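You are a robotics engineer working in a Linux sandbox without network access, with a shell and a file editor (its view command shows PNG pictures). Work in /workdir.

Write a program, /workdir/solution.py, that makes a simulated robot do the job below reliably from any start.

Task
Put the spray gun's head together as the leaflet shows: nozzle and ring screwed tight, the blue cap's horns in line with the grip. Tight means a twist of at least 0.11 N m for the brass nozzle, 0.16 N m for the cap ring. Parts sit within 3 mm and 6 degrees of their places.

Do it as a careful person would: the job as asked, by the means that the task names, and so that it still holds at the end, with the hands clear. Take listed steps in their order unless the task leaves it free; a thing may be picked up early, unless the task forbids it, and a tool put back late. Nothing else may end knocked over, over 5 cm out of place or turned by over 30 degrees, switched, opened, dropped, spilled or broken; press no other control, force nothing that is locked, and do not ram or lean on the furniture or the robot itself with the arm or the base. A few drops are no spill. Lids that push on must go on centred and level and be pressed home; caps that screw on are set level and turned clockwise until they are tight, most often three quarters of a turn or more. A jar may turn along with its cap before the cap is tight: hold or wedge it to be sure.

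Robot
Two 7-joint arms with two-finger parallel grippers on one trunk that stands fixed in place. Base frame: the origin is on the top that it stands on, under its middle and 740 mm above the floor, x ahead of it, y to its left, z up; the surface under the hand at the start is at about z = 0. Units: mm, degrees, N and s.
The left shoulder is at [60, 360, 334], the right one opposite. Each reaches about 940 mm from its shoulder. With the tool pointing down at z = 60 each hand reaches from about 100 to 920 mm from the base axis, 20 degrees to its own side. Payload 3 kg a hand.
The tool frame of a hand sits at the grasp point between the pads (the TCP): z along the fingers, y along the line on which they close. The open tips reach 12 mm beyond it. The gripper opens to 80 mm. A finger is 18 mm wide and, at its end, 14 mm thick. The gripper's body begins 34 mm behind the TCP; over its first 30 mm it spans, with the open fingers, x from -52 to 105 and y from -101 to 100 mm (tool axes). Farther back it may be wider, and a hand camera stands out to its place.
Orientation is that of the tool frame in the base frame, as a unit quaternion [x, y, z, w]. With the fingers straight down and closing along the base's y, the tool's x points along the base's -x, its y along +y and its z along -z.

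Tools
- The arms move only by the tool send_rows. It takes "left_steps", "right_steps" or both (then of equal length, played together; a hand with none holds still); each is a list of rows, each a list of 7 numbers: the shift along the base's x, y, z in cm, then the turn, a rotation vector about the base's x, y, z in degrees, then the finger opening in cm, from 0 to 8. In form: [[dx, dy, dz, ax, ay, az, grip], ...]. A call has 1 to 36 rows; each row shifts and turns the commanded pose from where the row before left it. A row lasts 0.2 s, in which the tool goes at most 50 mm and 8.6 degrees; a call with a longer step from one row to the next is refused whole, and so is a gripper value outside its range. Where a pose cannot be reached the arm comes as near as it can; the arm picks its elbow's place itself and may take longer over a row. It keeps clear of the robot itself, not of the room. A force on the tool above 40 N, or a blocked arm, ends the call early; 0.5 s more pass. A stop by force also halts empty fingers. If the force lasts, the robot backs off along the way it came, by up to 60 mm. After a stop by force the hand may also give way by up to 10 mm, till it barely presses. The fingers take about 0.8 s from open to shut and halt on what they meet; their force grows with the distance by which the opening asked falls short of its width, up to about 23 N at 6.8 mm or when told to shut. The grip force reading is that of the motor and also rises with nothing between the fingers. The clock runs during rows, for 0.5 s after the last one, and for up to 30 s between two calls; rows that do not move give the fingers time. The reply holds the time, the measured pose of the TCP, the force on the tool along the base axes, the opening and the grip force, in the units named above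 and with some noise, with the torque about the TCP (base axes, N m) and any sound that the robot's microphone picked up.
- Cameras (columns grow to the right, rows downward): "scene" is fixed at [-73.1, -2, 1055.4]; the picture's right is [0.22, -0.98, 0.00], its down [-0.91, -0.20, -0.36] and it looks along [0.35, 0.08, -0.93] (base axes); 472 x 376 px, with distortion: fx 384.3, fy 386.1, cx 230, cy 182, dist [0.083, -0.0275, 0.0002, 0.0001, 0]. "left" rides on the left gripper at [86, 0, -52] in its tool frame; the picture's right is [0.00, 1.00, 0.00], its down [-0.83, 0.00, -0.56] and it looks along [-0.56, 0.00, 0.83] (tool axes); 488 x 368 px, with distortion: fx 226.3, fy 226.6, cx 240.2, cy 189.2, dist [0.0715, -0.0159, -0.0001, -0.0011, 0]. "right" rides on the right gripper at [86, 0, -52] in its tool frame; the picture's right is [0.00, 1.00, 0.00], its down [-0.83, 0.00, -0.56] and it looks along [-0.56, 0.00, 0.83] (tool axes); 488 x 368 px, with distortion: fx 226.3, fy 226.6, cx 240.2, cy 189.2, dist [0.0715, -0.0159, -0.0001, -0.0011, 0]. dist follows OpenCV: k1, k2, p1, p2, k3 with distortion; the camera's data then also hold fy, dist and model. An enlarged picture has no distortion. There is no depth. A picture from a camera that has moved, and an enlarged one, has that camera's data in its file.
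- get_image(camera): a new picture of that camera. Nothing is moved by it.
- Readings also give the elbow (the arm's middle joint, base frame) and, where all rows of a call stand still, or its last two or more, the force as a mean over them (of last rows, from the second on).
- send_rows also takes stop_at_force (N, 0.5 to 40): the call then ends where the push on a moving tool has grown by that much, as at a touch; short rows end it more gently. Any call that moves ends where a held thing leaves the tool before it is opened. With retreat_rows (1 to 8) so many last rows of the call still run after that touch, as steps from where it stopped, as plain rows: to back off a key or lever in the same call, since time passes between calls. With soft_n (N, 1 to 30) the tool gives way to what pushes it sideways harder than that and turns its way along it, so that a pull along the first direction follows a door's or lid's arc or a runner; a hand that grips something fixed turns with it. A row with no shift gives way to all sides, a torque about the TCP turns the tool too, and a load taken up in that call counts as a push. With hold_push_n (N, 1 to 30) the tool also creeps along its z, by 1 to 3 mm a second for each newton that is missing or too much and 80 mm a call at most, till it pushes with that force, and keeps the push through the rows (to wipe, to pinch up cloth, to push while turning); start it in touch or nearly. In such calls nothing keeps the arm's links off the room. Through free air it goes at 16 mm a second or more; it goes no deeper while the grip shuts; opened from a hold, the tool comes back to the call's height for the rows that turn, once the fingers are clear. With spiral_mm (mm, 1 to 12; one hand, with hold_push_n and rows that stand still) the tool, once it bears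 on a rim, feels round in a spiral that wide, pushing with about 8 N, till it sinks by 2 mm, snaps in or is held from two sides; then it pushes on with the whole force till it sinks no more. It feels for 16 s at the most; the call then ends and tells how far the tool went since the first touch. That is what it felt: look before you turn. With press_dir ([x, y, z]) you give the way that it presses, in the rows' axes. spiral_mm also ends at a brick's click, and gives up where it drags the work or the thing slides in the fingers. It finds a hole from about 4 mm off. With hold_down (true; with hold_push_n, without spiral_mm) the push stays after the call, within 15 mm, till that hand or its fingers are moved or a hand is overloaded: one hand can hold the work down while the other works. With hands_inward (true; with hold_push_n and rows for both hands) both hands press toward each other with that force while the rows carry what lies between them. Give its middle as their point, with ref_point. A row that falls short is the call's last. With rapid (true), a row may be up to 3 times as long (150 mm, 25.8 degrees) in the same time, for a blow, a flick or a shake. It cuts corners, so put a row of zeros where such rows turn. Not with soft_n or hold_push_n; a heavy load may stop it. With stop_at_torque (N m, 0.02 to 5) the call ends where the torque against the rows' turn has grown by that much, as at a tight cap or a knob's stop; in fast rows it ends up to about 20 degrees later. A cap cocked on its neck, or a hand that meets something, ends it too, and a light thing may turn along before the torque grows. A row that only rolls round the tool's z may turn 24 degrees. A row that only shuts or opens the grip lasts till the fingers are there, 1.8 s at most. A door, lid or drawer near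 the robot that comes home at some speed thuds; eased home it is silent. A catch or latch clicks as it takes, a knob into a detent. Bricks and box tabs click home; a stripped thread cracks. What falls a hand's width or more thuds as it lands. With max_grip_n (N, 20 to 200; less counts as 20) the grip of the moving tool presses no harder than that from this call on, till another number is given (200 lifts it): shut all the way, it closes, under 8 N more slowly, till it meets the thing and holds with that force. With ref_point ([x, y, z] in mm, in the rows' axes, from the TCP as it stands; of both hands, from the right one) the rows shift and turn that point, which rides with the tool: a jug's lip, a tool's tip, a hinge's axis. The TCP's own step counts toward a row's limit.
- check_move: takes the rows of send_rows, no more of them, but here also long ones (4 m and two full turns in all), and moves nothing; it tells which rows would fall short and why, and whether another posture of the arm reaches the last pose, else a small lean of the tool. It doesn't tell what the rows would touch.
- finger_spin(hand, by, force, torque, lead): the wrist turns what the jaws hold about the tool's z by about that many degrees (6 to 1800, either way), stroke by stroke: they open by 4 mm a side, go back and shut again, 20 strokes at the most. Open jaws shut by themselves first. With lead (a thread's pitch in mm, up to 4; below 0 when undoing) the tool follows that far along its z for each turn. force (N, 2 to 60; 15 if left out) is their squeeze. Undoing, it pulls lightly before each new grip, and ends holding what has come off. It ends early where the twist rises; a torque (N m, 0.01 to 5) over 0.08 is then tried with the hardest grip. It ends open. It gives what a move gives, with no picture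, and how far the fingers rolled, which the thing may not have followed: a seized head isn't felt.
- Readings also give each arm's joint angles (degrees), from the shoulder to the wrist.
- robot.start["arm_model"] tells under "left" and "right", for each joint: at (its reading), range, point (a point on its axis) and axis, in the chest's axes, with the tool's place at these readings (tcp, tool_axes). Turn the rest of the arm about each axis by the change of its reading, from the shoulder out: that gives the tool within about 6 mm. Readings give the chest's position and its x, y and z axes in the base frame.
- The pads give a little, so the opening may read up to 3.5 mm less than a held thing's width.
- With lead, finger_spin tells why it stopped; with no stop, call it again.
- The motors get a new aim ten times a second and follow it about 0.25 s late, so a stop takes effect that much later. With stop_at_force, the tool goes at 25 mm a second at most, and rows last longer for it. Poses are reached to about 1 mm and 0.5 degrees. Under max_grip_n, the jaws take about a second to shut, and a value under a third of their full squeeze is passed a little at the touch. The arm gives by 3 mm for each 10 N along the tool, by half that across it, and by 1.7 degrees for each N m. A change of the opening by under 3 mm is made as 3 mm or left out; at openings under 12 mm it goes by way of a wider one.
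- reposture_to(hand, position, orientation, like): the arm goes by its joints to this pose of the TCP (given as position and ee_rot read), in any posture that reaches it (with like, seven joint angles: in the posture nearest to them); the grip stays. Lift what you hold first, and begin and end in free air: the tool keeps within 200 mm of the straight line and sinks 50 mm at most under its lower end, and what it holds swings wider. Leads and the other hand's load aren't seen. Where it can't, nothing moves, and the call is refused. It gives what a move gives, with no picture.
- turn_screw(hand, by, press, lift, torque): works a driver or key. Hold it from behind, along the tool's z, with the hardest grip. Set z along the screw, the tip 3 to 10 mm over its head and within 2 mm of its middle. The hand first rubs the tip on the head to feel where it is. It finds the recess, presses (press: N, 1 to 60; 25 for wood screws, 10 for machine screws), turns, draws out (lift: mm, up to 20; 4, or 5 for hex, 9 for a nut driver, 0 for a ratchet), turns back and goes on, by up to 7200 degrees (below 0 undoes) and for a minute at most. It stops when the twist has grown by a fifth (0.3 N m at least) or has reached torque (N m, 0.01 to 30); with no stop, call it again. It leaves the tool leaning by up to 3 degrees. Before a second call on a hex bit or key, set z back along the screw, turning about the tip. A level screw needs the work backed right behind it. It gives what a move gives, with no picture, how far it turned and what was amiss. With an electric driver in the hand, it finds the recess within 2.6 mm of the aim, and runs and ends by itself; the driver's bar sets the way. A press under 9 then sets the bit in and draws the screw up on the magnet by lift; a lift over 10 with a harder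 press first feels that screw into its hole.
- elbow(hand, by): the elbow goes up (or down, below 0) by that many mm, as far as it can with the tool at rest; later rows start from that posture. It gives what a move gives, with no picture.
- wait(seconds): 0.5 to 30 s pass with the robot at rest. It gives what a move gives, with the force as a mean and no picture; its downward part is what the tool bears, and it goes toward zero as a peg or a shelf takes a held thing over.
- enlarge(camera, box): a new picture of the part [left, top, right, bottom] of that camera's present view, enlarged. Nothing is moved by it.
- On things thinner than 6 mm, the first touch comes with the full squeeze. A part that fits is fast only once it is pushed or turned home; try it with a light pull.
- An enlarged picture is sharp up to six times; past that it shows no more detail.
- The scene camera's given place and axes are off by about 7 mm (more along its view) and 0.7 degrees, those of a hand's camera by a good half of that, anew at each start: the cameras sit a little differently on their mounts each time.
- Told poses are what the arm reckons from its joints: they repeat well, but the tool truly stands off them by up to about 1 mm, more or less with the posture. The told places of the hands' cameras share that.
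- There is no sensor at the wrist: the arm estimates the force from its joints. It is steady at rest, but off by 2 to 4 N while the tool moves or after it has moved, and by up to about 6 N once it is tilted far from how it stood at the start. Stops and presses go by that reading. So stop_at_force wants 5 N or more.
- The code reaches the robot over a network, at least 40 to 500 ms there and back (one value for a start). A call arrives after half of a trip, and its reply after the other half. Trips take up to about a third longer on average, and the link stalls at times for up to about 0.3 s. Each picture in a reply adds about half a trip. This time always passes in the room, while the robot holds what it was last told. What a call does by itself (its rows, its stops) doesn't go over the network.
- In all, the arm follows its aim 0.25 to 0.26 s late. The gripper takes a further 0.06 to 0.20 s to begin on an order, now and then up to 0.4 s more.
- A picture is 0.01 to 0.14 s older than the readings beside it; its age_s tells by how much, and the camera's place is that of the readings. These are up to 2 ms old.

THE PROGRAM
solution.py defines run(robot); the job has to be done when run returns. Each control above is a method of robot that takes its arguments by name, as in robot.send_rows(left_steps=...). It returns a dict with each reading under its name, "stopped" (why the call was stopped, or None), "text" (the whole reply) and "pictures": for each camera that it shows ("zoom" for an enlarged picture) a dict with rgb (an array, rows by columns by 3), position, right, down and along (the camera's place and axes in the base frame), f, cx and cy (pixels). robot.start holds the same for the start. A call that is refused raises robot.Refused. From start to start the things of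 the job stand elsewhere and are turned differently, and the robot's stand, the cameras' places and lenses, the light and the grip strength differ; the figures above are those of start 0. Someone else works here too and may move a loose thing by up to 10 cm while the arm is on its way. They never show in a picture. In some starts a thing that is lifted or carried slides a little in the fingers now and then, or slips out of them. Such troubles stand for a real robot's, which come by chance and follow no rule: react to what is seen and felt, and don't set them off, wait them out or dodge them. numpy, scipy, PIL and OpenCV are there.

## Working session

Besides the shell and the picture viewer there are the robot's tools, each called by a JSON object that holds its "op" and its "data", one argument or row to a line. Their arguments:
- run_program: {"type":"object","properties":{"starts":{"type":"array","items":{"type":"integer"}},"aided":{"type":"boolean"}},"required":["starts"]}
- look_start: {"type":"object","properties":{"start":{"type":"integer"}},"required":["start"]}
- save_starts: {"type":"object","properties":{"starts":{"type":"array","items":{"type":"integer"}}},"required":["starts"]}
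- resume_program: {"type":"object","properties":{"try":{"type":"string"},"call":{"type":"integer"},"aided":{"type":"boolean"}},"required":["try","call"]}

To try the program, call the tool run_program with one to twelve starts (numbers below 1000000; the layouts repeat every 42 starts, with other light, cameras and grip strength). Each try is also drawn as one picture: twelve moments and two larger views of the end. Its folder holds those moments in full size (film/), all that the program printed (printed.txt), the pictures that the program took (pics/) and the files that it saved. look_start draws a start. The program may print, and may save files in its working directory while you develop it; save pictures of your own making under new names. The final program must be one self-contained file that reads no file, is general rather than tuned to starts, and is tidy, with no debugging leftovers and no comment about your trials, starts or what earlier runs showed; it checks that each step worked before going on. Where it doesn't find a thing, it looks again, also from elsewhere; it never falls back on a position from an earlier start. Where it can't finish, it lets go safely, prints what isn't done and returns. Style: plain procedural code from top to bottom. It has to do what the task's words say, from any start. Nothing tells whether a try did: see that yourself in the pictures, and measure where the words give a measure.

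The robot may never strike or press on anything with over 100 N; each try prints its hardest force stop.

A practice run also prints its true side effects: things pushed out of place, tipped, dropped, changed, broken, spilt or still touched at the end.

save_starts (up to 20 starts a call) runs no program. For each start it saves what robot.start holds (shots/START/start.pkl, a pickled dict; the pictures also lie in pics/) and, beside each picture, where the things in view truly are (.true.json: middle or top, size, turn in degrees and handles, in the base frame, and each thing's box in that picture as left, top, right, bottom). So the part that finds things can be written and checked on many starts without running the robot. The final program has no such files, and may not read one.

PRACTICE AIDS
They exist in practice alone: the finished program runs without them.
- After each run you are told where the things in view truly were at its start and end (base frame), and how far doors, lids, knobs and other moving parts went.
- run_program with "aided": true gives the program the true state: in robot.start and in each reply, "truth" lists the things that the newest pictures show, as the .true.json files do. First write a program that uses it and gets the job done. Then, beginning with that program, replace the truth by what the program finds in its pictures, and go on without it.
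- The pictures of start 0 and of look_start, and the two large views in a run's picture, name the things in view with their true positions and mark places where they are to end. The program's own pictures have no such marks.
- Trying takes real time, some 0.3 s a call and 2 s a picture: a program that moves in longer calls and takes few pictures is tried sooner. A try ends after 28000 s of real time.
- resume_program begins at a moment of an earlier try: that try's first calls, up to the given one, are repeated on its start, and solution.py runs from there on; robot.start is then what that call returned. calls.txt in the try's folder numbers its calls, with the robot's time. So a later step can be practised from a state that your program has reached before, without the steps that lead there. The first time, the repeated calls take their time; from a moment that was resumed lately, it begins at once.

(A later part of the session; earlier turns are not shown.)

```bash
cd /workdir && awk '/GRIP nozzle/{f=1} f' runs/035_start58/dbg.txt | cut -c1-260 | sed -n 1,75p | grep -v -E "board|SNAP"
```

```text
GRIP nozzle right False turning_grips [218.4 174.   23.2] [-0. -0. -1.] [ 0.3  0.9 -0. ] [ 0. 12.  5.] 16.5
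  [46] 67.7 send_r r  p[219.0, 175.0, 73.3] F[-1.0, -0.6, -0.6] T[0.11, -0.29, -0.07] w37.7/0.1 q[76, 27, -2, 124, 2, 30, 92]  
  [47] 70.4 send_r r {'stop_at_force': 12} p[219.1, 174.3, 23.6] F[1.2, -0.6, -0.6] T[0.2, 0.05, 0.2] w37.7/0.0 q[75, 34, -2, 123, 3, 25, 91]  
  [48] 71.5 send_r r  p[219.1, 174.2, 23.6] F[1.1, -0.4, -0.5] T[0.19, 0.03, 0.2] w23.3/43.3 q[75, 34, -2, 123, 3, 25, 91]  
  [49] 73.1 send_r r  p[218.7, 175.1, 89.0] F[0.9, -0.5, -1.5] T[0.03, 0.16, 0.03] w0.0/33.2 q[75, 25, -2, 125, 2, 32, 92] stopped in row 5 (right hand): the held thing left the tool; the commanded pose is now the measured one ['stopped in row 5 (right hand): 
  [50] 74.3 wait r {'seconds': 0.5} p[218.7, 175.1, 88.9] F[1.0, -0.6, -1.7] T[0.04, 0.16, 0.02] w0.0/33.4 q[75, 25, -2, 125, 2, 32, 92]  
The nozzle: it has slipped out of the fingers. Beginning again.
  [51] 75.6 send_r r  p[218.7, 175.1, 88.8] F[1.0, -0.6, -1.6] T[0.04, 0.16, 0.02] w32.9/0.1 q[75, 25, -2, 125, 2, 32, 92]  
  [52] 78.0 repost r  p[283.1, 149.6, 362.6] F[0.0, 1.4, 0.2] T[-0.06, -0.05, -0.11] w32.9/0.2 q[56, 10, 1, 101, 26, 88, 52] dq1  
   recognise nozzle [219.  172.2  17.7] 92 [67. 86. 97.]
   recognise baffle [375.5 402.7   2.8] 0 [ 82.  74. 100.]
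   recognise cap [ 258.5 -133.3   27. ] 0 [ 80.  74. 100.]
   recognise ring [301.5 -65.   20.5] 1 [56. 98. 72.]
  [58] 90.1 repost r  p[284.8, 165.5, 181.6] F[-1.7, 0.6, -0.8] T[0.05, -0.16, 0.34] w32.9/0.0 q[62, 17, 10, 121, -35, 48, 72] dq1  
  [59] 91.6 repost r  p[200.2, 171.0, 70.9] F[0.5, 0.7, -3.5] T[0.13, -0.14, 0.22] w32.9/0.0 q[64, 26, 12, 127, -61, 30, 85] dq1  
   recognise nozzle [219.3 173.   17.9] 89 [69. 88. 99.]
GRIP nozzle right False turning_grips [219.  174.6  24.4] [ 0.4  0.1 -0.9] [-0.6  0.7 -0.2] [-7.9 -0.  10.5] 4.1
  [61] 96.2 send_r r  p[199.1, 169.7, 70.0] F[-0.6, 0.8, -3.6] T[0.05, -0.16, 0.09] w32.9/0.1 q[65, 26, 11, 128, -64, 29, 88]  
  [62] 98.9 send_r r {'stop_at_force': 12} p[219.1, 174.5, 24.4] F[-1.1, -0.4, -0.7] T[0.16, -0.18, 0.16] w32.9/0.0 q[66, 34, 8, 123, -70, 26, 92]  
  [63] 100.0 send_r r  p[219.5, 174.4, 24.2] F[0.2, -0.3, -0.9] T[0.16, 0.0, 0.11] w18.1/43.2 q[66, 34, 8, 123, -70, 27, 93]  
  [64] 101.7 send_r r  p[199.4, 170.1, 85.3] F[0.4, 1.0, -1.8] T[0.17, -0.08, -0.12] w18.1/43.1 q[65, 24, 12, 128, -62, 30, 87]  
   held nozzle [-7.8  0.  10.1] | [-8.   0.1 10.1] ax[53.4  0. ] y170 0.70 | [-9.6  0.6 14.3] ax[44.8 -0.4] y169 0.81
  [66] 106.9 repost r  p[201.0, 169.7, 179.9] F[-1.8, -0.7, -1.1] T[0.23, -0.2, 0.06] w18.1/42.1 q[61, 11, 18, 132, -47, 36, 72] dq0  
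  [67] 109.5 repost r  p[541.5, -43.0, 265.5] F[0.8, -1.1, -1.9] T[0.26, -0.09, 0.01] w18.1/43.1 q[30, 9, 12, 120, -46, 56, 74] dq1  
  [68] 111.6 repost r  p[452.3, -112.6, 134.7] F[1.4, 1.2, -0.2] T[0.07, 0.08, 0.09] w0.0/33.4 q[23, 16, 10, 128, -4, 60, 49] dq1 stopped (right hand): the held thing left the tool; the commanded pose is now the measured one ['heard: thud', 'stopped (right han
  [69] 112.8 wait r {'seconds': 0.5} p[452.4, -112.4, 134.8] F[1.4, 1.2, -0.2] T[0.07, 0.08, 0.09] w0.0/34.0 q[23, 16, 10, 128, -4, 60, 49]  
The nozzle: it has slipped out of the fingers. Beginning again.
  [70] 114.8 send_r r  p[452.9, -113.5, 135.2] F[0.6, 1.5, -0.8] T[-0.03, 0.03, 0.11] w32.9/0.0 q[23, 16, 10, 128, -4, 60, 49]  
  [71] 116.8 repost r  p[446.9, -52.0, 362.6] F[-1.1, 1.8, 0.5] T[-0.07, -0.15, -0.1] w32.9/0.0 q[28, 7, 4, 104, 16, 97, 30] dq2  
   recognise baffle [376.  400.7   4.6] 0 [ 82.  78. 100.]
   recognise cap [ 258.6 -132.    27. ] 0 [ 74.  87. 100.]
   recognise ring [301.9 -64.2  19.9] 1 [70. 99. 92.]
  [76] 123.1 repost r  p[356.4, 93.9, 452.9] F[-2.1, -0.4, -1.4] T[-0.02, -0.21, 0.08] w32.9/0.1 q[46, 10, 2, 88, 23, 104, 49] dq1  
   recognise baffle [375.8 402.2   3.2] 0 [ 84.  73. 100.]
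   recognise cap [ 258.4 -132.9   27.8] 0 [ 79.  87. 100.]
   recognise ring [301.6 -64.8  20.8] 0 [61. 99. 95.]
  [81] 129.9 repost l  p[189.9, 717.5, 418.8] F[-1.5, 0.1, 1.5] T[0.02, -0.22, -0.11] w79.9/0.1 q[-68, -33, -2, 138, -1, 75, -39] dq2  
  [82] 131.6 repost l  p[299.3, 560.4, 458.0] F[0.7, 1.6, 1.1] T[-0.18, 0.05, -0.1] w79.9/0.1 q[-40, -45, 0, 140, 0, 85, -40] dq0  
  [83] 133.3 repost r  p[266.1, 327.3, 331.9] F[-0.5, 1.3, -0.6] T[0.02, -0.25, 0.08] w32.9/0.1 q[66, 29, 1, 81, 34, 70, 84] dq2  
   recognise baffle [374.8 404.    4. ] 0 [ 81.  68. 100.]
   recognise cap [ 254.7 -120.7   23. ] 101 [ 27.  70. 100.]
   recognise ring [251.4 387.3  22.8] 86 [56. 43. 62.]
  [88] 140.3 repost r  p[334.0, 79.6, 363.4] F[-0.4, 0.0, -1.0] T[0.15, 0.13, -0.09] w32.9/0.1 q[53, 0, -4, 113, 25, 80, 57] dq3  
  [89] 142.2 repost r  p[271.1, -157.3, 332.3] F[-0.3, 2.1, 0.2] T[-0.12, -0.05, 0.22] w32.9/0.0 q[34, -28, -2, 146, 16, 90, 29] dq1  
   recognise cap [ 258.6 -132.3   27.1] 0 [ 79.  91. 100.]
   recognise ring [301.7 -64.7  19.8] 1 [ 78. 100.  91.]
  [93] 148.4 repost r  p[366.5, -352.3, 389.7] F[0.1, 1.4, -0.1] T[-0.11, 0.09, -0.11] w32.9/0.0 q[-3, -37, -1, 143, 8, 88, -5] dq0  
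  [94] 150.4 repost r  p[299.1, -560.8, 458.0] F[-0.3, 0.6, -2.3] T[0.15, 0.01, 0.09] w32.9/0.0 q[-41, -45, 0, 140, 0, 85, -40] dq1  
  [95] 153.3 repost l  p[484.6, 316.9, 365.8] F[2.9, -3.1, 1.5] T[0.48, 0.43, -0.2] w79.9/0.1 q[1, -2, 3, 113, 3, 100, 4] dq2  
   recognise baffle [374.7 407.3   4.9] 1 [73. 64. 99.]
   recognise ring [379.9 398.   20. ] 29 [24. 33. 74.]
   recognise ring [550.8 381.3  22.8] 86 [53. 45. 61.]
  [100] 158.0 repost l  p[502.4, -124.4, 376.5] F[2.3, 0.7, 2.5] T[0.21, 0.32, 0.04] w79.9/0.0 q[42, 30, 2, 68, 13, 96, 43] dq1  
   recognise cap [ 259.9 -129.6   27.5] 0 [ 77.  86. 100.]
   recognise ring [302.7 -61.6  20.7] 1 [65. 99. 92.]
  [104] 165.0 repost l  p[388.3, -27.1, 371.3] F[1.8, -1.1, 2.3] T[0.26, 0.17, -0.12] w79.9/0.0 q[41, 3, 2, 107, 16, 89, 39] dq3  
  [105] 167.0 repost l  p[247.5, 96.5, 304.8] F[2.3, -2.8, -0.7] T[0.49, 0.37, -0.24] w79.9/0.0 q[42, -23, 0, 146, 21, 83, 35] dq2  
   recognise baffle [375.5 409.3   4.5] 1 [ 89.  76. 100.]
   recognise cap [ 260.  -128.2   27. ] 0 [ 80.  85. 100.]
   recognise ring [302.6 -60.4  20. ] 0 [62. 99. 90.]
  [110] 174.0 repost l  p[475.4, 96.7, 365.3] F[1.0, -0.8, 0.4] T[0.21, 0.24, -0.17] w79.9/0.0 q[29, 7, -3, 103, 14, 99, 24] dq5  
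   recognise baffle [374.3 409.    3.9] 1 [ 84.  75. 100.]
   recognise cap [ 260.3 -128.9   26. ] 0 [ 78.  87. 100.]
   recognise ring [303.2 -60.5  19.9] 0 [65. 98. 84.]
  [115] 181.3 repost l  p[515.2, 372.7, 380.7] F[0.8, -0.8, 0.8] T[0.33, 0.22, -0.08] w79.9/0.2 q[14, 1, -15, 108, 0, 100, -2] dq13  
  [116] 183.4 repost l  p[403.3, 616.0, 405.1] F[1.8, -4.4, 1.3] T[0.53, 0.29, -0.24] w79.9/0.0 q[-27, -6, -2, 113, -15, 101, -28] dq1  
   recognise baffle [375.8 407.9   4.6] 2 [ 80.  69. 100.]
   recognise ring [333.2 189.   41.4] 88 [32.  2. 73.]
   recognise ring [343.2 237.8  41. ] 92 [ 16.  11. 100.]
   recognise ring [244.9 387.9  21.3] 33 [16. 27. 60.]
  [122] 189.4 repost l  p[299.3, 560.9, 457.9] F[-0.1, -0.7, 0.6] T[0.2, -0.04, -0.01] w79.9/0.0 q[-41, -45, 0, 140, 0, 85, -40] dq1  
```

```bash
cd /workdir && grep -B12 -A6 "passed its limit\|leant\|blocked" runs/035_start53/dbg.txt | cut -c1-330; for s in 25 36 37 44; do echo == $s; grep -B8 "did not get round" runs/035_start$s/dbg.txt | cut -c1-400; done
```

```text
  [107] 251.6 send_r r  p[279.6, 190.6, 24.7] F[1.6, -0.6, 0.1] T[0.1, 0.37, -0.03] w47.0/0.1 q[61, 46, 4, 96, 13, 60, -155]  
  [108] 252.8 wait r {'seconds': 0.5} p[279.6, 190.6, 24.7] F[1.7, -0.6, 0.2] T[0.09, 0.36, -0.02] w47.0/0.1 q[61, 46, 4, 96, 13, 60, -155]  
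  [109] 254.2 send_r r  p[279.4, 190.7, 74.5] F[-0.3, -0.6, 0.0] T[-0.01, 0.14, -0.05] w47.0/0.1 q[62, 40, 3, 98, 14, 64, -154]  
   recognise baffle [279.6 190.6  13.7] 1 [ 83.  88. 100.]
   board [-0.1  0.2] [0.8]
  [111] 256.8 repost r  p[286.9, 189.6, 118.1] F[-0.9, -1.2, -0.4] T[0.13, 0.06, -0.15] w47.0/0.0 q[64, 30, 2, 108, 6, 53, -147] dq0  
  [112] 258.1 repost r  p[279.6, 190.3, 72.2] F[-0.7, -1.8, 1.7] T[0.23, -0.02, 0.06] w47.0/0.0 q[66, 31, 2, 118, -2, 31, -140] dq1  
   recognise baffle [279.7 191.2  13.8] 1 [85. 78. 99.]
   board [ 0.  -0.3] [0.8]
GRIP baffle right True seating_grips [279.7 191.2  21.8] [-0.  0. -1.] [ 0.5 -0.9 -0. ] [ 0.  -0.  12.5] 0.9
  [114] 260.2 send_r r  p[279.7, 190.6, 72.3] F[-1.0, -1.8, 1.3] T[0.22, -0.09, 0.05] w47.0/0.0 q[66, 31, 2, 118, -2, 31, -140]  
  [115] 262.9 send_r r {'stop_at_force': 12} p[279.7, 191.1, 22.1] F[-0.3, -0.7, 2.8] T[0.19, -0.04, 0.1] w47.3/0.3 q[66, 38, 2, 115, -3, 27, -140]  
  [116] 264.0 send_r r  p[279.5, 191.8, 22.1] F[0.6, -1.6, 0.7] T[0.24, 0.0, -0.04] w36.2/0.0 q[65, 38, 3, 116, -3, 27, -140] stopped in row 1 (right hand): the force on the tool passed its limit at 40 N (the readings are from after the stop); the commanded pose is now the measured one ['stops so far: 1, the hardest at 40 N', 's
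  [117] 265.1 send_r r  p[279.4, 191.7, 22.1] F[0.4, -1.6, 0.9] T[0.25, 0.02, -0.06] w45.4/0.1 q[65, 38, 3, 116, -3, 27, -140]  ['stops so far: 1, the hardest at 40 N']
  [118] 267.7 send_r r {'stop_at_force': 20} p[279.4, 192.3, 72.2] F[0.0, -1.3, -1.7] T[0.18, 0.06, 0.04] w45.4/0.1 q[65, 31, 4, 117, -3, 32, -140]  ['stops so far: 1, the hardest at 40 N']
The baffle: the fingers did not get round it. Beginning again.
SNAP 118 267.7
  [119] 271.1 repost r  p[322.8, 164.1, 202.3] F[-0.7, -0.8, -0.3] T[-0.02, 0.13, 0.01] w45.4/0.1 q[62, 20, -2, 110, 12, 61, -47] dq4  ['stops so far: 1, the hardest at 40 N']
  [120] 274.2 repost r  p[309.7, 123.7, 361.2] F[0.1, -0.9, -1.5] T[0.07, 0.16, -0.18] w45.4/0.1 q[55, 9, -1, 102, 25, 89, 48] dq3  ['stops so far: 1, the hardest at 40 N']
== 25
   recognise ring [418.7 -55.7  18.7] 1 [74. 91. 99.]
   board [-1.3  0. ] [0.3]
GRIP ring left False turning_grips [414.  -54.5  28.5] [-0.4  0.1 -0.9] [0.3 1.  0. ] [-13.5  -0.   15.8] 3.7
  [197] 492.6 send_r l  p[436.5, -59.9, 73.3] F[-0.3, -2.2, 1.0] T[0.03, 0.08, -0.09] w58.3/0.1 q[42, 37, 3, 103, 12, 64, 22]  
  [198] 495.4 send_r l {'stop_at_force': 12} p[413.7, -55.5, 28.4] F[0.6, -3.0, 1.0] T[0.11, 0.13, -0.06] w58.3/0.1 q[42, 40, 4, 107, 13, 58, 21]  
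  [199] 496.9 send_r l  p[413.6, -55.0, 28.4] F[0.3, -2.3, 2.0] T[-0.03, 0.03, -0.13] w0.0/21.0 q[42, 40, 4, 107, 14, 58, 21]  
  [200] 498.4 send_r l  p[414.1, -54.6, 28.3] F[0.2, -2.3, 1.9] T[-0.05, 0.04, -0.11] w56.4/0.2 q[42, 40, 4, 107, 14, 58, 21]  
  [201] 501.1 send_r l {'stop_at_force': 20} p[436.0, -60.3, 73.4] F[0.4, -2.3, 1.1] T[0.03, 0.08, -0.09] w56.4/0.0 q[42, 37, 3, 103, 12, 64, 22]  
The ring: the fingers did not get round it. Beginning again.
== 36
  [71] 101.0 repost l  p[534.4, 295.6, 457.9] F[-2.1, -0.4, 1.3] T[0.03, -0.17, -0.07] w33.4/0.0 q[-27, -19, 39, 118, -13, 78, -100] dq1  
  [72] 102.9 repost l  p[547.6, -21.6, 308.9] F[-1.6, -1.1, 0.3] T[0.28, -0.05, -0.05] w33.4/0.0 q[5, 20, 42, 100, -30, 72, -139] dq1  
  [73] 105.5 repost l  p[289.1, -286.4, 73.7] F[-0.7, 0.4, -1.2] T[-0.06, -0.16, -0.16] w33.4/0.1 q[37, 60, 46, 82, -47, 67, -177] dq0  
   recognise nozzle [ 288.1 -282.9   19.5] 89 [ 78.  94. 100.]
   board [ 0.  -0.4] [0.1]
GRIP nozzle left False turning_grips [ 288.1 -281.5   24.8] [ 0.   0.4 -0.9] [-1.  0.  0.] [-7.9  0.   9. ] 2.7
  [75] 110.0 send_r l  p[288.3, -295.6, 71.9] F[-0.9, -1.1, 0.5] T[0.16, -0.02, -0.08] w33.4/0.0 q[46, 65, 44, 67, -45, 82, -181]  ['left hand out of reach, approached as far as the arm can: row 2 (row 2: the arm would meet the other arm; short by 3.0 mm and 3.0 degrees)']
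  [76] 110.8 send_r l {'stop_at_force': 20} p[288.3, -295.8, 72.1] F[-1.3, -0.8, 1.5] T[0.11, -0.04, -0.01] w33.4/0.0 q[46, 65, 44, 67, -45, 82, -181]  ['left hand out of reach, approached as far as the arm can: row 1 (row 1: the arm would meet the other arm; short by 4.0 mm and 3.0 degrees)']
The nozzle: the fingers did not get round it. Beginning again.
== 37
  [155] 343.4 repost l  p[214.8, 6.7, 69.5] F[-1.0, -2.4, 0.5] T[0.44, 0.0, 0.27] w41.0/0.1 q[84, 13, -6, 150, -68, 42, -26] dq3  
   recognise cap [252.7  15.7  24.1] 87 [ 66.  71. 100.]
   board [ 0.4 -0. ] [0.]
GRIP cap left False turning_grips [248.9  14.7  31.3] [ 0.7  0.2 -0.7] [ 0.3 -1.   0. ] [-15.7   0.   -3.8] 17.7
  [157] 350.2 send_r l  p[215.1, 6.5, 68.8] F[-1.3, -3.1, 0.7] T[0.35, -0.16, 0.27] w35.1/0.1 q[84, 13, -6, 150, -68, 42, -26]  
  [158] 351.1 send_r l  p[215.5, 6.4, 67.7] F[-2.5, -2.2, -0.5] T[0.34, -0.29, 0.08] w35.1/0.0 q[85, 15, -6, 149, -69, 46, -23]  
  [159] 354.0 send_r l {'stop_at_force': 12} p[247.1, 13.2, 33.8] F[-1.0, -2.7, 0.7] T[0.31, -0.07, 0.2] w35.1/0.3 q[82, 21, -9, 146, -78, 41, -18] stopped in row 7 (left hand): the force on the tool changed by as much as was asked; the commanded pose now lies on the row's line, as far along as the tool got ["stopped in row 7 (left hand): the force on the tool changed by as much as was asked; the 
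  [160] 356.5 send_r l {'stop_at_force': 20} p[215.4, 6.4, 67.0] F[-0.2, -1.5, -1.8] T[0.24, 0.0, 0.23] w35.1/0.0 q[84, 15, -5, 149, -69, 46, -23]  
The cap: the fingers did not get round it. Beginning again.
== 44
  [168] 373.2 repost l  p[436.8, -73.0, 259.9] F[1.1, 0.3, -0.7] T[-0.08, 0.2, -0.2] w41.4/0.0 q[18, 13, 29, 115, 9, 59, -87] dq2  
  [169] 374.8 repost l  p[176.3, -245.6, 69.2] F[0.7, -0.2, 0.3] T[0.21, 0.1, -0.18] w41.4/0.0 q[42, 42, 34, 111, 8, 35, -103] dq1  
   recognise cap [ 148.4 -255.8   18.1] 0 [ 73.  91. 100.]
   board [-0.2 -0.7] [0.4]
GRIP cap left False turning_grips [ 149.8 -255.4   17.3] [-0.3 -0.1 -1. ] [ 0.3 -1.   0. ] [ 3.9  0.  16.6] 0.3
  [171] 383.6 send_r l  p[165.2, -251.0, 65.1] F[2.1, -1.3, 0.1] T[0.05, 0.4, -0.06] w41.4/0.0 q[51, 40, 27, 111, 2, 34, -94]  
  [172] 385.6 send_r l {'stop_at_force': 12} p[155.6, -254.5, 35.2] F[0.6, 0.0, 0.6] T[-0.05, 0.06, -0.14] w41.4/0.1 q[53, 44, 26, 110, 1, 31, -93]  ["left hand out of reach, approached as far as the arm can: row 5 (row 5: the arm would meet the robot's body; short by 4.0 mm and 0.0 degrees)"]
  [173] 387.5 send_r l {'stop_at_force': 20} p[164.8, -250.6, 64.7] F[-0.1, -0.1, -1.0] T[0.05, 0.15, -0.08] w41.4/0.0 q[50, 40, 28, 112, 1, 33, -94]  
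The cap: the fingers did not get round it. Beginning again.
```

```bash
cd /workdir; ls; wc -l src/*; cat src/a_head.py; cat mk.sh; cat e0.py
```

```text
__pycache__
am.py
bad1.pkl
bad2.pkl
base0.py
devhead.py
dv.py
e.py
e0.py
e1.py
e10.py
e11.py
e12.py
e13.py
e14.py
e2.py
e3.py
e4.py
e5.py
e6.py
e7.py
e8.py
e9.py
ed.py
ex0.py
lg.sh
lib.py
mc.py
mc1.txt
mc2.py
mcA.txt
mcB.txt
mk.sh
mont.py
mount0.pkl
p1.py
p2.py
p3.py
p4.py
pads.pkl
pics
probe.png
probeS.pkl
res.pkl
runs
shots
sm.py
snap.py
solution.py
src
src_029
src_034
src_old1
start0
t1.py
t10.py
t11.py
t12.py
t13.py
t14.py
t15.py
t16.py
t17.py
t18.py
t19.py
t2.py
t20.py
t21.py
t22.py
t23.py
t24.py
t25.py
t26.py
t27.py
t3.py
t4.py
t5.py
t6.py
t7.py
t8.py
t9.py
tab.py
tr.py
v.png
v1.py
v10.py
v11.py
v12.py
v13.py
v14.py
v15.py
v16.py
v17.py
v18.py
v19.py
v2.py
v20.py
v21.py
v22.py
v23.py
v3.py
v4.py
v5.py
v6.py
v7.py
v8.py
v9.py
    83 src/a_head.py
   328 src/b_arm.py
   288 src/c_fit.py
   277 src/d_move.py
   430 src/e_look.py
   246 src/f_plan.py
   424 src/g_job.py
  2076 total
"""Assemble the spray gun's head: seal, nozzle, baffle, air cap, cap ring.

Lengths are in mm, angles in degrees. A pose is a pair (position, rotation matrix)
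in the base frame. A part's own frame has its origin in the middle of its lower
face and z along its axis.
"""
import itertools
from types import SimpleNamespace

import cv2
import numpy as np
from scipy.sparse.csgraph import dijkstra
from scipy.spatial import ConvexHull
from scipy.spatial.transform import Rotation

HANDS = ("left", "right")
ORDER = ("seal", "nozzle", "baffle", "cap", "ring")
# How high a part's lower face is over the head's face: once it is set on, and once it is home.
SET_ON = {"seal": 0.0, "nozzle": 12.0, "baffle": 0.0, "cap": 9.0, "ring": -1.0}
HOME = {"seal": 0.0, "nozzle": 9.0, "baffle": 0.0, "cap": 9.0, "ring": -5.4}
# The height of a part's lower face at which it meets its tightest place on the way down.
ENTRY = {"seal": 16.0, "nozzle": 16.0, "baffle": 20.0, "cap": 20.0, "ring": 15.0}
# How far each may sit off its place on the head, sideways and in height.
PLAY = {"head": (0.01, 0.01, 0.01), "seal": (0.15, 0.15, 0.2), "nozzle": (0.1, 0.1, 0.3), "baffle": (0.4, 0.4, 0.2),
        "cap": (0.5, 0.5, 0.2), "ring": (0.2, 0.2, 0.4)}
# The tilts of a part's axis at which it lies still on a level surface.
RESTING_TILTS = {"seal": (0, 90), "nozzle": (0, 90, 120), "baffle": (0, 90), "cap": (0, 96), "ring": (0, 90, 180)}
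REVERSIBLE = ("seal", "baffle")
EX, EY, EZ = np.eye(3)
DOWN = np.diag([-1.0, 1.0, -1.0])


class Trouble(Exception):
    """The job cannot go on; the text says why."""


class Setback(Exception):
    """A step did not work out and is to be begun again; the text says which."""


# ---------------------------------------------------------------- geometry

def unit(v):
    v = np.asarray(v, float)
    return v / np.maximum(np.linalg.norm(v, axis=-1, keepdims=True), 1e-9)


def turn(rotvec):
    return Rotation.from_rotvec(rotvec, degrees=True).as_matrix()


def rotvec(matrix):
    return Rotation.from_matrix(matrix).as_rotvec(degrees=True)


def angle(a, b):
    return np.degrees(np.arccos(np.clip(np.sum(unit(a) * unit(b), -1), -1, 1)))


def swing(a, b):
    """The shortest rotation that takes direction a to direction b."""
    normal = np.cross(a, b)
    if np.linalg.norm(normal) < 1e-6:
        normal = np.cross(a, [0.6, 0.48, 0.64])
    return turn(unit(normal) * angle(a, b))


def compose(a, b):
    return a[0] + a[1] @ b[0], a[1] @ b[1]


def inverse(a):
    return -a[1].T @ a[0], a[1].T


def shifted(pose, shift):
    return pose[0] + shift, pose[1]


def leaning(yaw, lean):
    """Fingers down, turned by yaw; a positive lean lowers the camera's side."""
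    return turn(EZ * yaw) @ DOWN @ turn(-EY * lean)

#!/bin/bash
# usage: mk.sh experiment.py  -> dev solution
cd /workdir; cat src/[a-y]_*.py > solution.py; echo "VERBOSE=${2:-True}" >> solution.py; cat $1 >> solution.py; cat devhead.py >> solution.py; python3 -m py_compile solution.py
```

```bash
cd /workdir; cat src/g_job.py
```

```text
# ---------------------------------------------------------------- taking a part up and putting it down

def approach(w, name):
    """Bring an open hand near the part and look at it from there; returns the hand and its grip."""
    for _ in range(4):
        option = take_option(w, plan_pick(w, name, w.parts[name]))
        if not option:
            raise Setback("no hand gets at it")
        if not look_closely(w, option.hand, name):
            w.failures.append((option.hand, option.pose))
            raise Setback("it is not where it was seen")
        position, rotation = tool_pose(w, option.hand)
        grips = [(grip.cost + 0.15 * swung, k, grip) for k, grip in enumerate(find_grips(w, name, w.parts[name], option.grip.family))
                 for swung in [np.linalg.norm(rotvec(grip.pose[1] @ rotation.T))]
                 if swung < 14 and np.linalg.norm(stand_off(grip.pose)[0] - position) < 22 and grip.cost < option.grip.cost + 3]
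        if grips:
            return option.hand, min(grips)[2]
    w.failures.append((option.hand, option.pose))
    raise Setback("it looks different from each side")


def look_at_held(w, hand, name, also=()):
    """Check that the hand still has the part; returns its pose in the tool (None if unclear) and the view."""
    if not holding(w, hand):
        raise Setback("it has left the fingers")
    view = close_view(w, hand, [middle_of(name, compose(tool_pose(w, hand), w.held[hand])), *also], SHAPES[name].radius + 12)
    held, shifted_in_grip = find_held(view, name, w.held[hand])
    if held and shifted_in_grip:
        w.held[hand] = held
    return held, view


def close_on(w, hand, name, pose, least, most):
    """Shut the fingers on the part at this pose, and tell by their opening whether they have it; note how."""
    if not least < set_grip(w, hand, 0) < most:
        set_grip(w, hand, most + 10)
        return False
    held = compose(inverse(tool_pose(w, hand)), pose)
    axis = held[1][:, 2]
    square = EY * np.sign(axis[1]) if abs(axis[1]) > 0.7 else axis * [1, 0, 1]
    rotation = swing(axis, square) @ held[1] if angle(axis, square) < 14 else held[1]
    origin = middle_of(name, held) - rotation[:, 2] * SHAPES[name].height / 2
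    across = (origin + SHAPES[name].hull @ rotation.T)[:, 1]
    w.held[hand] = origin - EY * (across.min() + across.max()) / 2, rotation
    return True


def take_up(w, name):
    """Pick the loose part up; returns the hand, and whether it can take the part to the gun as it holds it."""
    hand, grip = approach(w, name)
    print('GRIP', name, hand, grip.family is seating_grips, grip.family.__name__, grip.pose[0], grip.pose[1][:, 2], grip.pose[1][:, 1], compose(inverse(grip.pose), w.parts[name])[0], round(grip.cost, 1))  #DBG
    if abs(w.grip[hand] - grip.opening) > 3:
        set_grip(w, hand, grip.opening)
    if slide_to(w, hand, stand_off(grip.pose)):
        slide_to(w, hand, grip.pose, step=8, stop_at_force=12)
    widths = (4, grip.width + 4) if grip.family is carrying_grips else (grip.width - 4, grip.width + 2)
    if np.linalg.norm(tool_pose(w, hand)[0] - grip.pose[0]) > 2.5 or not close_on(w, hand, name, w.parts[name], *widths):
        w.failures.append((hand, grip.pose))
        slide_to(w, hand, stand_off(grip.pose), stop_at_force=20)
        raise Setback("the fingers did not get round it")
    forget(w, name)
    send(w, hand, [(EZ * LIFT, STILL[1])] + [(-grip.pose[1][:, 2] * STAND_OFF / 3, STILL[1])] * 3 + [STILL])
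    held, _ = look_at_held(w, hand, name)
    return hand, bool(held) and angle(held[1][:, 2], -EZ) < 14 and grip.family is seating_grips


def set_down(w, hand, name):
    """Put the held part down where it is easy to take, upright if the grip allows it."""
    width = width_of(w, hand)
    option = take_option(w, plan_set_down(w, hand, name, w.held[hand], width))
    if not option:
        raise Setback("there is no place to set it down")
    position, rotation = option.pose
    held = look_at_held(w, hand, name)[0] or w.held[hand]
    lowest = min(((held[0] + SHAPES[name].hull @ held[1].T) @ rotation[2]).min() - 0.3,
                 -RELEASE_HEIGHTS[angle(RELEASE_UPS, rotation[2]).argmin()])
    slide_to(w, hand, (np.r_[position[:2], ground_level(w, position, 0) - lowest], rotation), step=8, stop_at_force=7)
    w.parts[name] = compose(tool_pose(w, hand), held)
    print('DOWN', name, w.parts[name][0], tilt_of(w.parts[name]))  #DBG
    set_grip(w, hand, width + 15)
    act(w, "wait", seconds=0.5)
    slide(w, hand, EZ * STAND_OFF, rest=1)
    if not look_closely(w, hand, name):
        forget(w, name)


# ---------------------------------------------------------------- working at the head

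# How far over a part's lower face the TCP stands to turn it on the head.
TURNING_HEIGHT = {"seal": 12.5, "nozzle": 14.5, "baffle": 12.5, "cap": 24.0, "ring": 21.0}
# The threads: their pitch, and in N m the twist that ends the running down and that of the last pull.
THREADS = {"nozzle": SimpleNamespace(pitch=1.0, snug=0.13, tight=0.18), "ring": SimpleNamespace(pitch=1.5, snug=0.19, tight=0.27)}
ROOM_TO_ROLL = (0, -40, 0, 40, 0)
EMPTY_GRIP = 12 * EZ, DOWN


def over_head(w, held, level, yaw):
    """The tool pose that has the held part on the head's axis, at this level and turned by yaw."""
    return compose(compose(w.gun, (EZ * level, turn(EZ * yaw))), inverse(held))


def head_options(w, hand, held, level, yaws, rolls=ROOM_TO_ROLL, costs=0.0):
    """Arm options for bringing a held part down the head's axis, with room to roll the hand there."""
    return reach_options(w, hand, [[over_head(w, held, w.stack_top + 40, yaw)]
                                   + [over_head(w, held, level, yaw + roll) for roll in rolls] for yaw in yaws], costs)


def choose_fitters(w):
    """Note which hands can work at the head, each with what it costs over the better one."""
    costs = {hand: option.cost for hand in HANDS for option in head_options(w, hand, EMPTY_GRIP, 0, range(0, 360, 30))[:1]}
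    if not costs:
        raise Trouble("no hand gets to the gun's head")
    w.fitters = {hand: (cost - min(costs.values())) / 2 for hand, cost in costs.items()}


def near_head(w, hand):
    offset = tool_pose(w, hand)[0] - w.gun[0]
    return np.hypot(*offset[:2]) < 30 and offset[2] < 130


def hand_over_head(w, name, anew=False):
    """Have an open hand stand straight over the head; returns it."""
    hand = next((hand for hand in HANDS if near_head(w, hand)), None)
    if anew or not hand:
        options = [option for hand in w.fitters for option in head_options(w, hand, EMPTY_GRIP, 0, range(0, 360, 30))]
        option = take_option(w, options)
        if not option:
            raise Setback("no hand gets to the head")
        hand = option.hand
    if abs(w.grip[hand] - 2 * GRIP_ZONES[name][0] - 11) > 3:
        set_grip(w, hand, 2 * GRIP_ZONES[name][0] + 11)
    position, rotation = tool_pose(w, hand)
    height = w.gun[0][2] + w.stack_top + 22
    if position[2] < height - 8:
        slide(w, hand, EZ * (height - position[2]), rest=1)
    pose = np.r_[w.gun[0][:2], height], swing(rotation[:, 2], -EZ) @ rotation
    if np.linalg.norm(pose[0] - tool_pose(w, hand)[0]) > 8 or angle(rotation[:, 2], -EZ) > 1.5:
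        slide_to(w, hand, pose, rest=1)
    return hand


def level_of(w, name):
    return w.seated[name][0][2]


def sits_well(w, name):
    pose = w.seated[name]
    return HOME[name] - 2.2 < pose[0][2] < SET_ON[name] + 2.2 and np.hypot(*pose[0][:2]) < 2.2 and tilt_of(pose) < 5


def note_seated(w, name, pose):
    """Note the part's pose on the head, or with no pose that it is off."""
    w.seated.pop(name, None)
    if pose:
        w.seated[name] = pose
    w.stack_top = max([27.0] + [level_of(w, part) + SHAPES[part].height for part in w.seated])
    w.stack_radius = max([6.0] + [SHAPES[part].radius for part in w.seated])


def look_at_head(w, name):
    """See with an open hand whether and how the part sits on the head, from another side too if need be."""
    for anew in (False, True):
        hand = hand_over_head(w, name, anew)
        view = close_view(w, hand, [w.gun[0] - 10 * EZ, w.gun[0] + EZ * (w.stack_top + 5)], 26)
        pose = find_head(w, view, but=name) and find_on_gun(w, view, name)
        if pose:
            break
        w.failures.append((hand, (w.gun[0] + EMPTY_GRIP[0], tool_pose(w, hand)[1])))
    note_seated(w, name, pose)
    if pose and sits_well(w, name):
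        straight = swing(pose[1][:, 2], EZ) @ pose[1]
        note_seated(w, name, (EZ * (pose[0][2] if name in THREADS else HOME[name]), straight))
    return bool(pose)


def line_up(w, hand, name, yaw):
    """Bring the held part just over the head by sight; returns its pose in the tool, or None if that fails at this yaw."""
    for _ in range(4):
        held, view = look_at_held(w, hand, name, [w.gun[0]])
        if not held or angle(held[1][:, 2], -EZ) > 16:
            raise Setback("it sits askew in the fingers")
        if not find_head(w, view, (SHAPES[name], compose(view.tool, held))):
            break
        aim = over_head(w, held, w.stack_top + 4, yaw)
        near = np.linalg.norm(aim[0] - tool_pose(w, hand)[0]) < 3
        if not slide_to(w, hand, aim, step=12, rest=1):
            break
        if near:
            return held
    return None


def lower_on(w, hand, name, held, yaw, search_width):
    """Lower the lined-up part onto the head, feeling round for its way if it bears on a rim; tells whether it went on."""
    def level():
        print('LEVEL', name, local(compose(tool_pose(w, hand), held)[0], w.gun))  #DBG
        return local(compose(tool_pose(w, hand), held)[0], w.gun)[2]

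    entered = max(SET_ON[name] + 1.2, ENTRY[name] - 6)
    slide_to(w, hand, over_head(w, held, SET_ON[name] - 1.5, yaw), step=4, stop_at_force=6)
    if level() > entered:
        send(w, hand, [STILL] * 4, hold_push_n=5, spiral_mm=search_width)
    if level() > entered:
        slide(w, hand, EZ * (w.stack_top + 8 - level()), step=12, rest=1)
        return False
    return True


def set_on(w, hand, name):
    """Take the held part to the gun, lower it onto the head and let go."""
    yaws, yaw = np.arange(0, 360, 20), None
    rolls, costs = ((0,), 10.0 * (yaws % 180 > 0)) if name == "cap" else (ROOM_TO_ROLL, 0.0)
    for search_width in (2, 3, 3, 4):
        if yaw is None:
            option = take_option(w, head_options(w, hand, w.held[hand], SET_ON[name], yaws, rolls, costs))
            if not option:
                raise Setback("the hand does not get it to the gun")
            yaw = yaws[option.index]
        held = line_up(w, hand, name, yaw)
        if not held:
            w.failures.append((hand, option.pose))
            yaw = None
        elif lower_on(w, hand, name, held, yaw, search_width):
            set_grip(w, hand, width_of(w, hand) + 11)
            note_seated(w, name, (EZ * SET_ON[name], np.eye(3)))
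            return
    raise Setback("it does not go on")


def reach_round(w, name):
    """Lower an open hand round the part on the head; returns the hand."""
    hand = hand_over_head(w, name)
    middle = middle_of(name, compose(w.gun, w.seated[name]))
    goal = middle + EZ * (TURNING_HEIGHT[name] - SHAPES[name].height / 2), tool_pose(w, hand)[1]
    slide_to(w, hand, (np.r_[goal[0][:2], tool_pose(w, hand)[0][2]], goal[1]))
    slide_to(w, hand, goal, step=8, stop_at_force=10)
    if tool_pose(w, hand)[0][2] > goal[0][2] + 2.5:
        raise Setback("the fingers do not get round it on the head")
    return hand


def take_off(w, name):
    """Lift a part that sits badly off the head again; returns the hand."""
    hand = reach_round(w, name)
    width = 2 * GRIP_ZONES[name][0]
    if not close_on(w, hand, name, compose(w.gun, w.seated[name]), width - 4, width + 2):
        rise(w, hand, 70)
        park(w, hand)
        note_seated(w, name, None)
        raise Setback("the fingers do not get hold of it on the head")
    level = level_of(w, name)
    note_seated(w, name, None)
    slide(w, hand, EZ * (w.stack_top + 25 - level), step=8, rest=1, stop_at_force=20)
    return hand


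def spin(w, name, by, torque):
    """Turn a threaded part and look at it afterwards; tells whether the twist rose to the torque."""
    hand = reach_round(w, name)
    act(w, "finger_spin", hand=hand, by=by, force=15, torque=torque, lead=float(np.sign(by)) * THREADS[name].pitch)
    twisted = "twist" in (w.reading["stopped"] or "")
    w.aim[hand] = tool_pose(w, hand)[0]
    set_grip(w, hand, 2 * GRIP_ZONES[name][0] + 11)
    if not look_at_head(w, name):
        raise Setback("it is no longer on the head")
    w.robot.tr(name)  #DBG
    return twisted


def screw_tight(w, name):
    """Run the part down its thread till it is home and the twist rises, and pull it tight; tells whether that worked."""
    idle = 0
    while idle < 3:
        before = level_of(w, name)
        twisted = spin(w, name, 1800, THREADS[name].snug)
        if twisted and level_of(w, name) < HOME[name] + 1.2:
            w.robot.snap(w)  #DBG
            for _ in range(3):
                if spin(w, name, 90, THREADS[name].tight):
                    break
            return True
        idle += level_of(w, name) > before - 0.4
    return False


def unscrew(w, name):
    """Turn a threaded part back till it rises no more."""
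    for _ in range(4):
        before = level_of(w, name)
        spin(w, name, -540, 2 * THREADS[name].tight)
        if not before + 0.5 < level_of(w, name) < SET_ON[name] - 0.4:
            return


def horn_error(w):
    """By how much the cap's horns are turned out of line with the gun's grip."""
    rotation = w.seated["cap"][1]
    return (np.degrees(np.arctan2(rotation[1, 0], rotation[0, 0])) + 90) % 180 - 90


def align_horns(w):
    """Turn the cap on the head till its horns are in line with the grip; tells whether they are."""
    for _ in range(8):
        error = horn_error(w)
        print('HORN', error)  #DBG
        if abs(error) < 1.8:
            break
        hand = reach_round(w, "cap")
        set_grip(w, hand, 0)
        turned = slide_to(w, hand, (w.aim[hand], turn(-EZ * np.clip(error, -35, 35)) @ tool_pose(w, hand)[1]), rest=2)
        set_grip(w, hand, 2 * GRIP_ZONES["cap"][0] + 11)
        if not turned:
            hand_over_head(w, "cap")
            hand_over_head(w, "cap", anew=True)
        if not look_at_head(w, "cap"):
            raise Setback("the cap is no longer on the head")
    return abs(horn_error(w)) < 3.5


def tighten_ring(w):
    """Screw the ring tight with the horns in line, slackening it again if it has dragged the cap round."""
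    for _ in range(3):
        if not screw_tight(w, "ring"):
            return False
        if not look_at_head(w, "cap"):
            raise Trouble("the cap does not show under the ring")
        print('HORN', horn_error(w))  #DBG
        if abs(horn_error(w)) < 3.2:
            return True
        spin(w, "ring", -120, 2 * THREADS["ring"].tight)
        align_horns(w)
    screw_tight(w, "ring")
    raise Trouble("the horns do not stay in line with the grip")


def make_fast(w, name):
    """Do what a part needs once it is on the head; tells whether that worked."""
    if name == "nozzle":
        return screw_tight(w, name)
    if name == "cap":
        return align_horns(w)
    return name != "ring" or tighten_ring(w)


# ---------------------------------------------------------------- the job

def get_clear(w, name):
    """After a setback: lift the hands off the work and give up what is no longer known."""
    for hand in HANDS:
        if hand in w.held and not holding(w, hand):
            w.last_seen[name] = tool_pose(w, hand)[0]
            set_grip(w, hand, 2 * SHAPES[name].radius + 14)
        if near_head(w, hand):
            slide(w, hand, EZ * max(w.gun[0][2] + w.stack_top + 45 - tool_pose(w, hand)[0][2], 0), step=12, stop_at_force=20)
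    forget(w, name)


def locate(w, name):
    """Find a part whose place is not known, on the head or about the board."""
    at_head = name in w.seated or any(near_head(w, hand) for hand in HANDS)
    if not (at_head and look_at_head(w, name) or search(w, name) or look_at_head(w, name)):
        raise Trouble(f"the {name} is not to be seen")


def fit_part(w, name):
    """Get the part onto the head and make it fast, by as many changes of grip and new beginnings as that takes."""
    setbacks = []
    for _ in range(32):
        w.robot.snap(w)  #DBG
        try:
            for hand in list(w.held):
                set_down(w, hand, name)
            if name not in w.parts:
                locate(w, name)
            if name in w.seated and sits_well(w, name) and make_fast(w, name):
                return
            if name in w.seated and name in THREADS and level_of(w, name) < SET_ON[name] + 2.2:
                unscrew(w, name)
            hand, ready = (take_off(w, name), True) if name in w.seated else take_up(w, name)
            if ready:
                set_on(w, hand, name)
        except Setback as setback:
            print(f"The {name}: {setback}. Beginning again.")
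            get_clear(w, name)
            setbacks.append(str(setback))
            if setbacks.count(str(setback)) > 8:
                break
    raise Trouble(f"the {name} could not be put on")


def stand_back(w, name):
    """Put down what is still held, and take the hands away from the work."""
    for hand in HANDS:
        try:
            if holding(w, hand):
                set_down(w, hand, name)
        except Setback:
            if holding(w, hand):
                slide(w, hand, -EZ * tool_pose(w, hand)[0][2], stop_at_force=6)
        if hand in w.held or w.grip[hand] == 0:
            set_grip(w, hand, width_of(w, hand) + 12)
        if tool_pose(w, hand)[0][2] < 300:
            rise(w, hand, 60)
            park(w, hand)


def job(robot):
    w = make_world(robot)
    robot.w = w  #DBG
    to_do = list(ORDER)
    try:
        for hand in HANDS:
            calibrate_camera(w, hand)
        survey(w)
        choose_fitters(w)
        for name in ORDER:
            fit_part(w, name)
            to_do.remove(name)
        print("The head is together: nozzle and ring are tight, and the horns are in line with the grip.")
    except (Trouble, Setback, robot.Refused) as trouble:
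        print(f"Stopping: {trouble}. Not done: {', '.join(to_do)}.")
    stand_back(w, to_do[0] if to_do else None)
```

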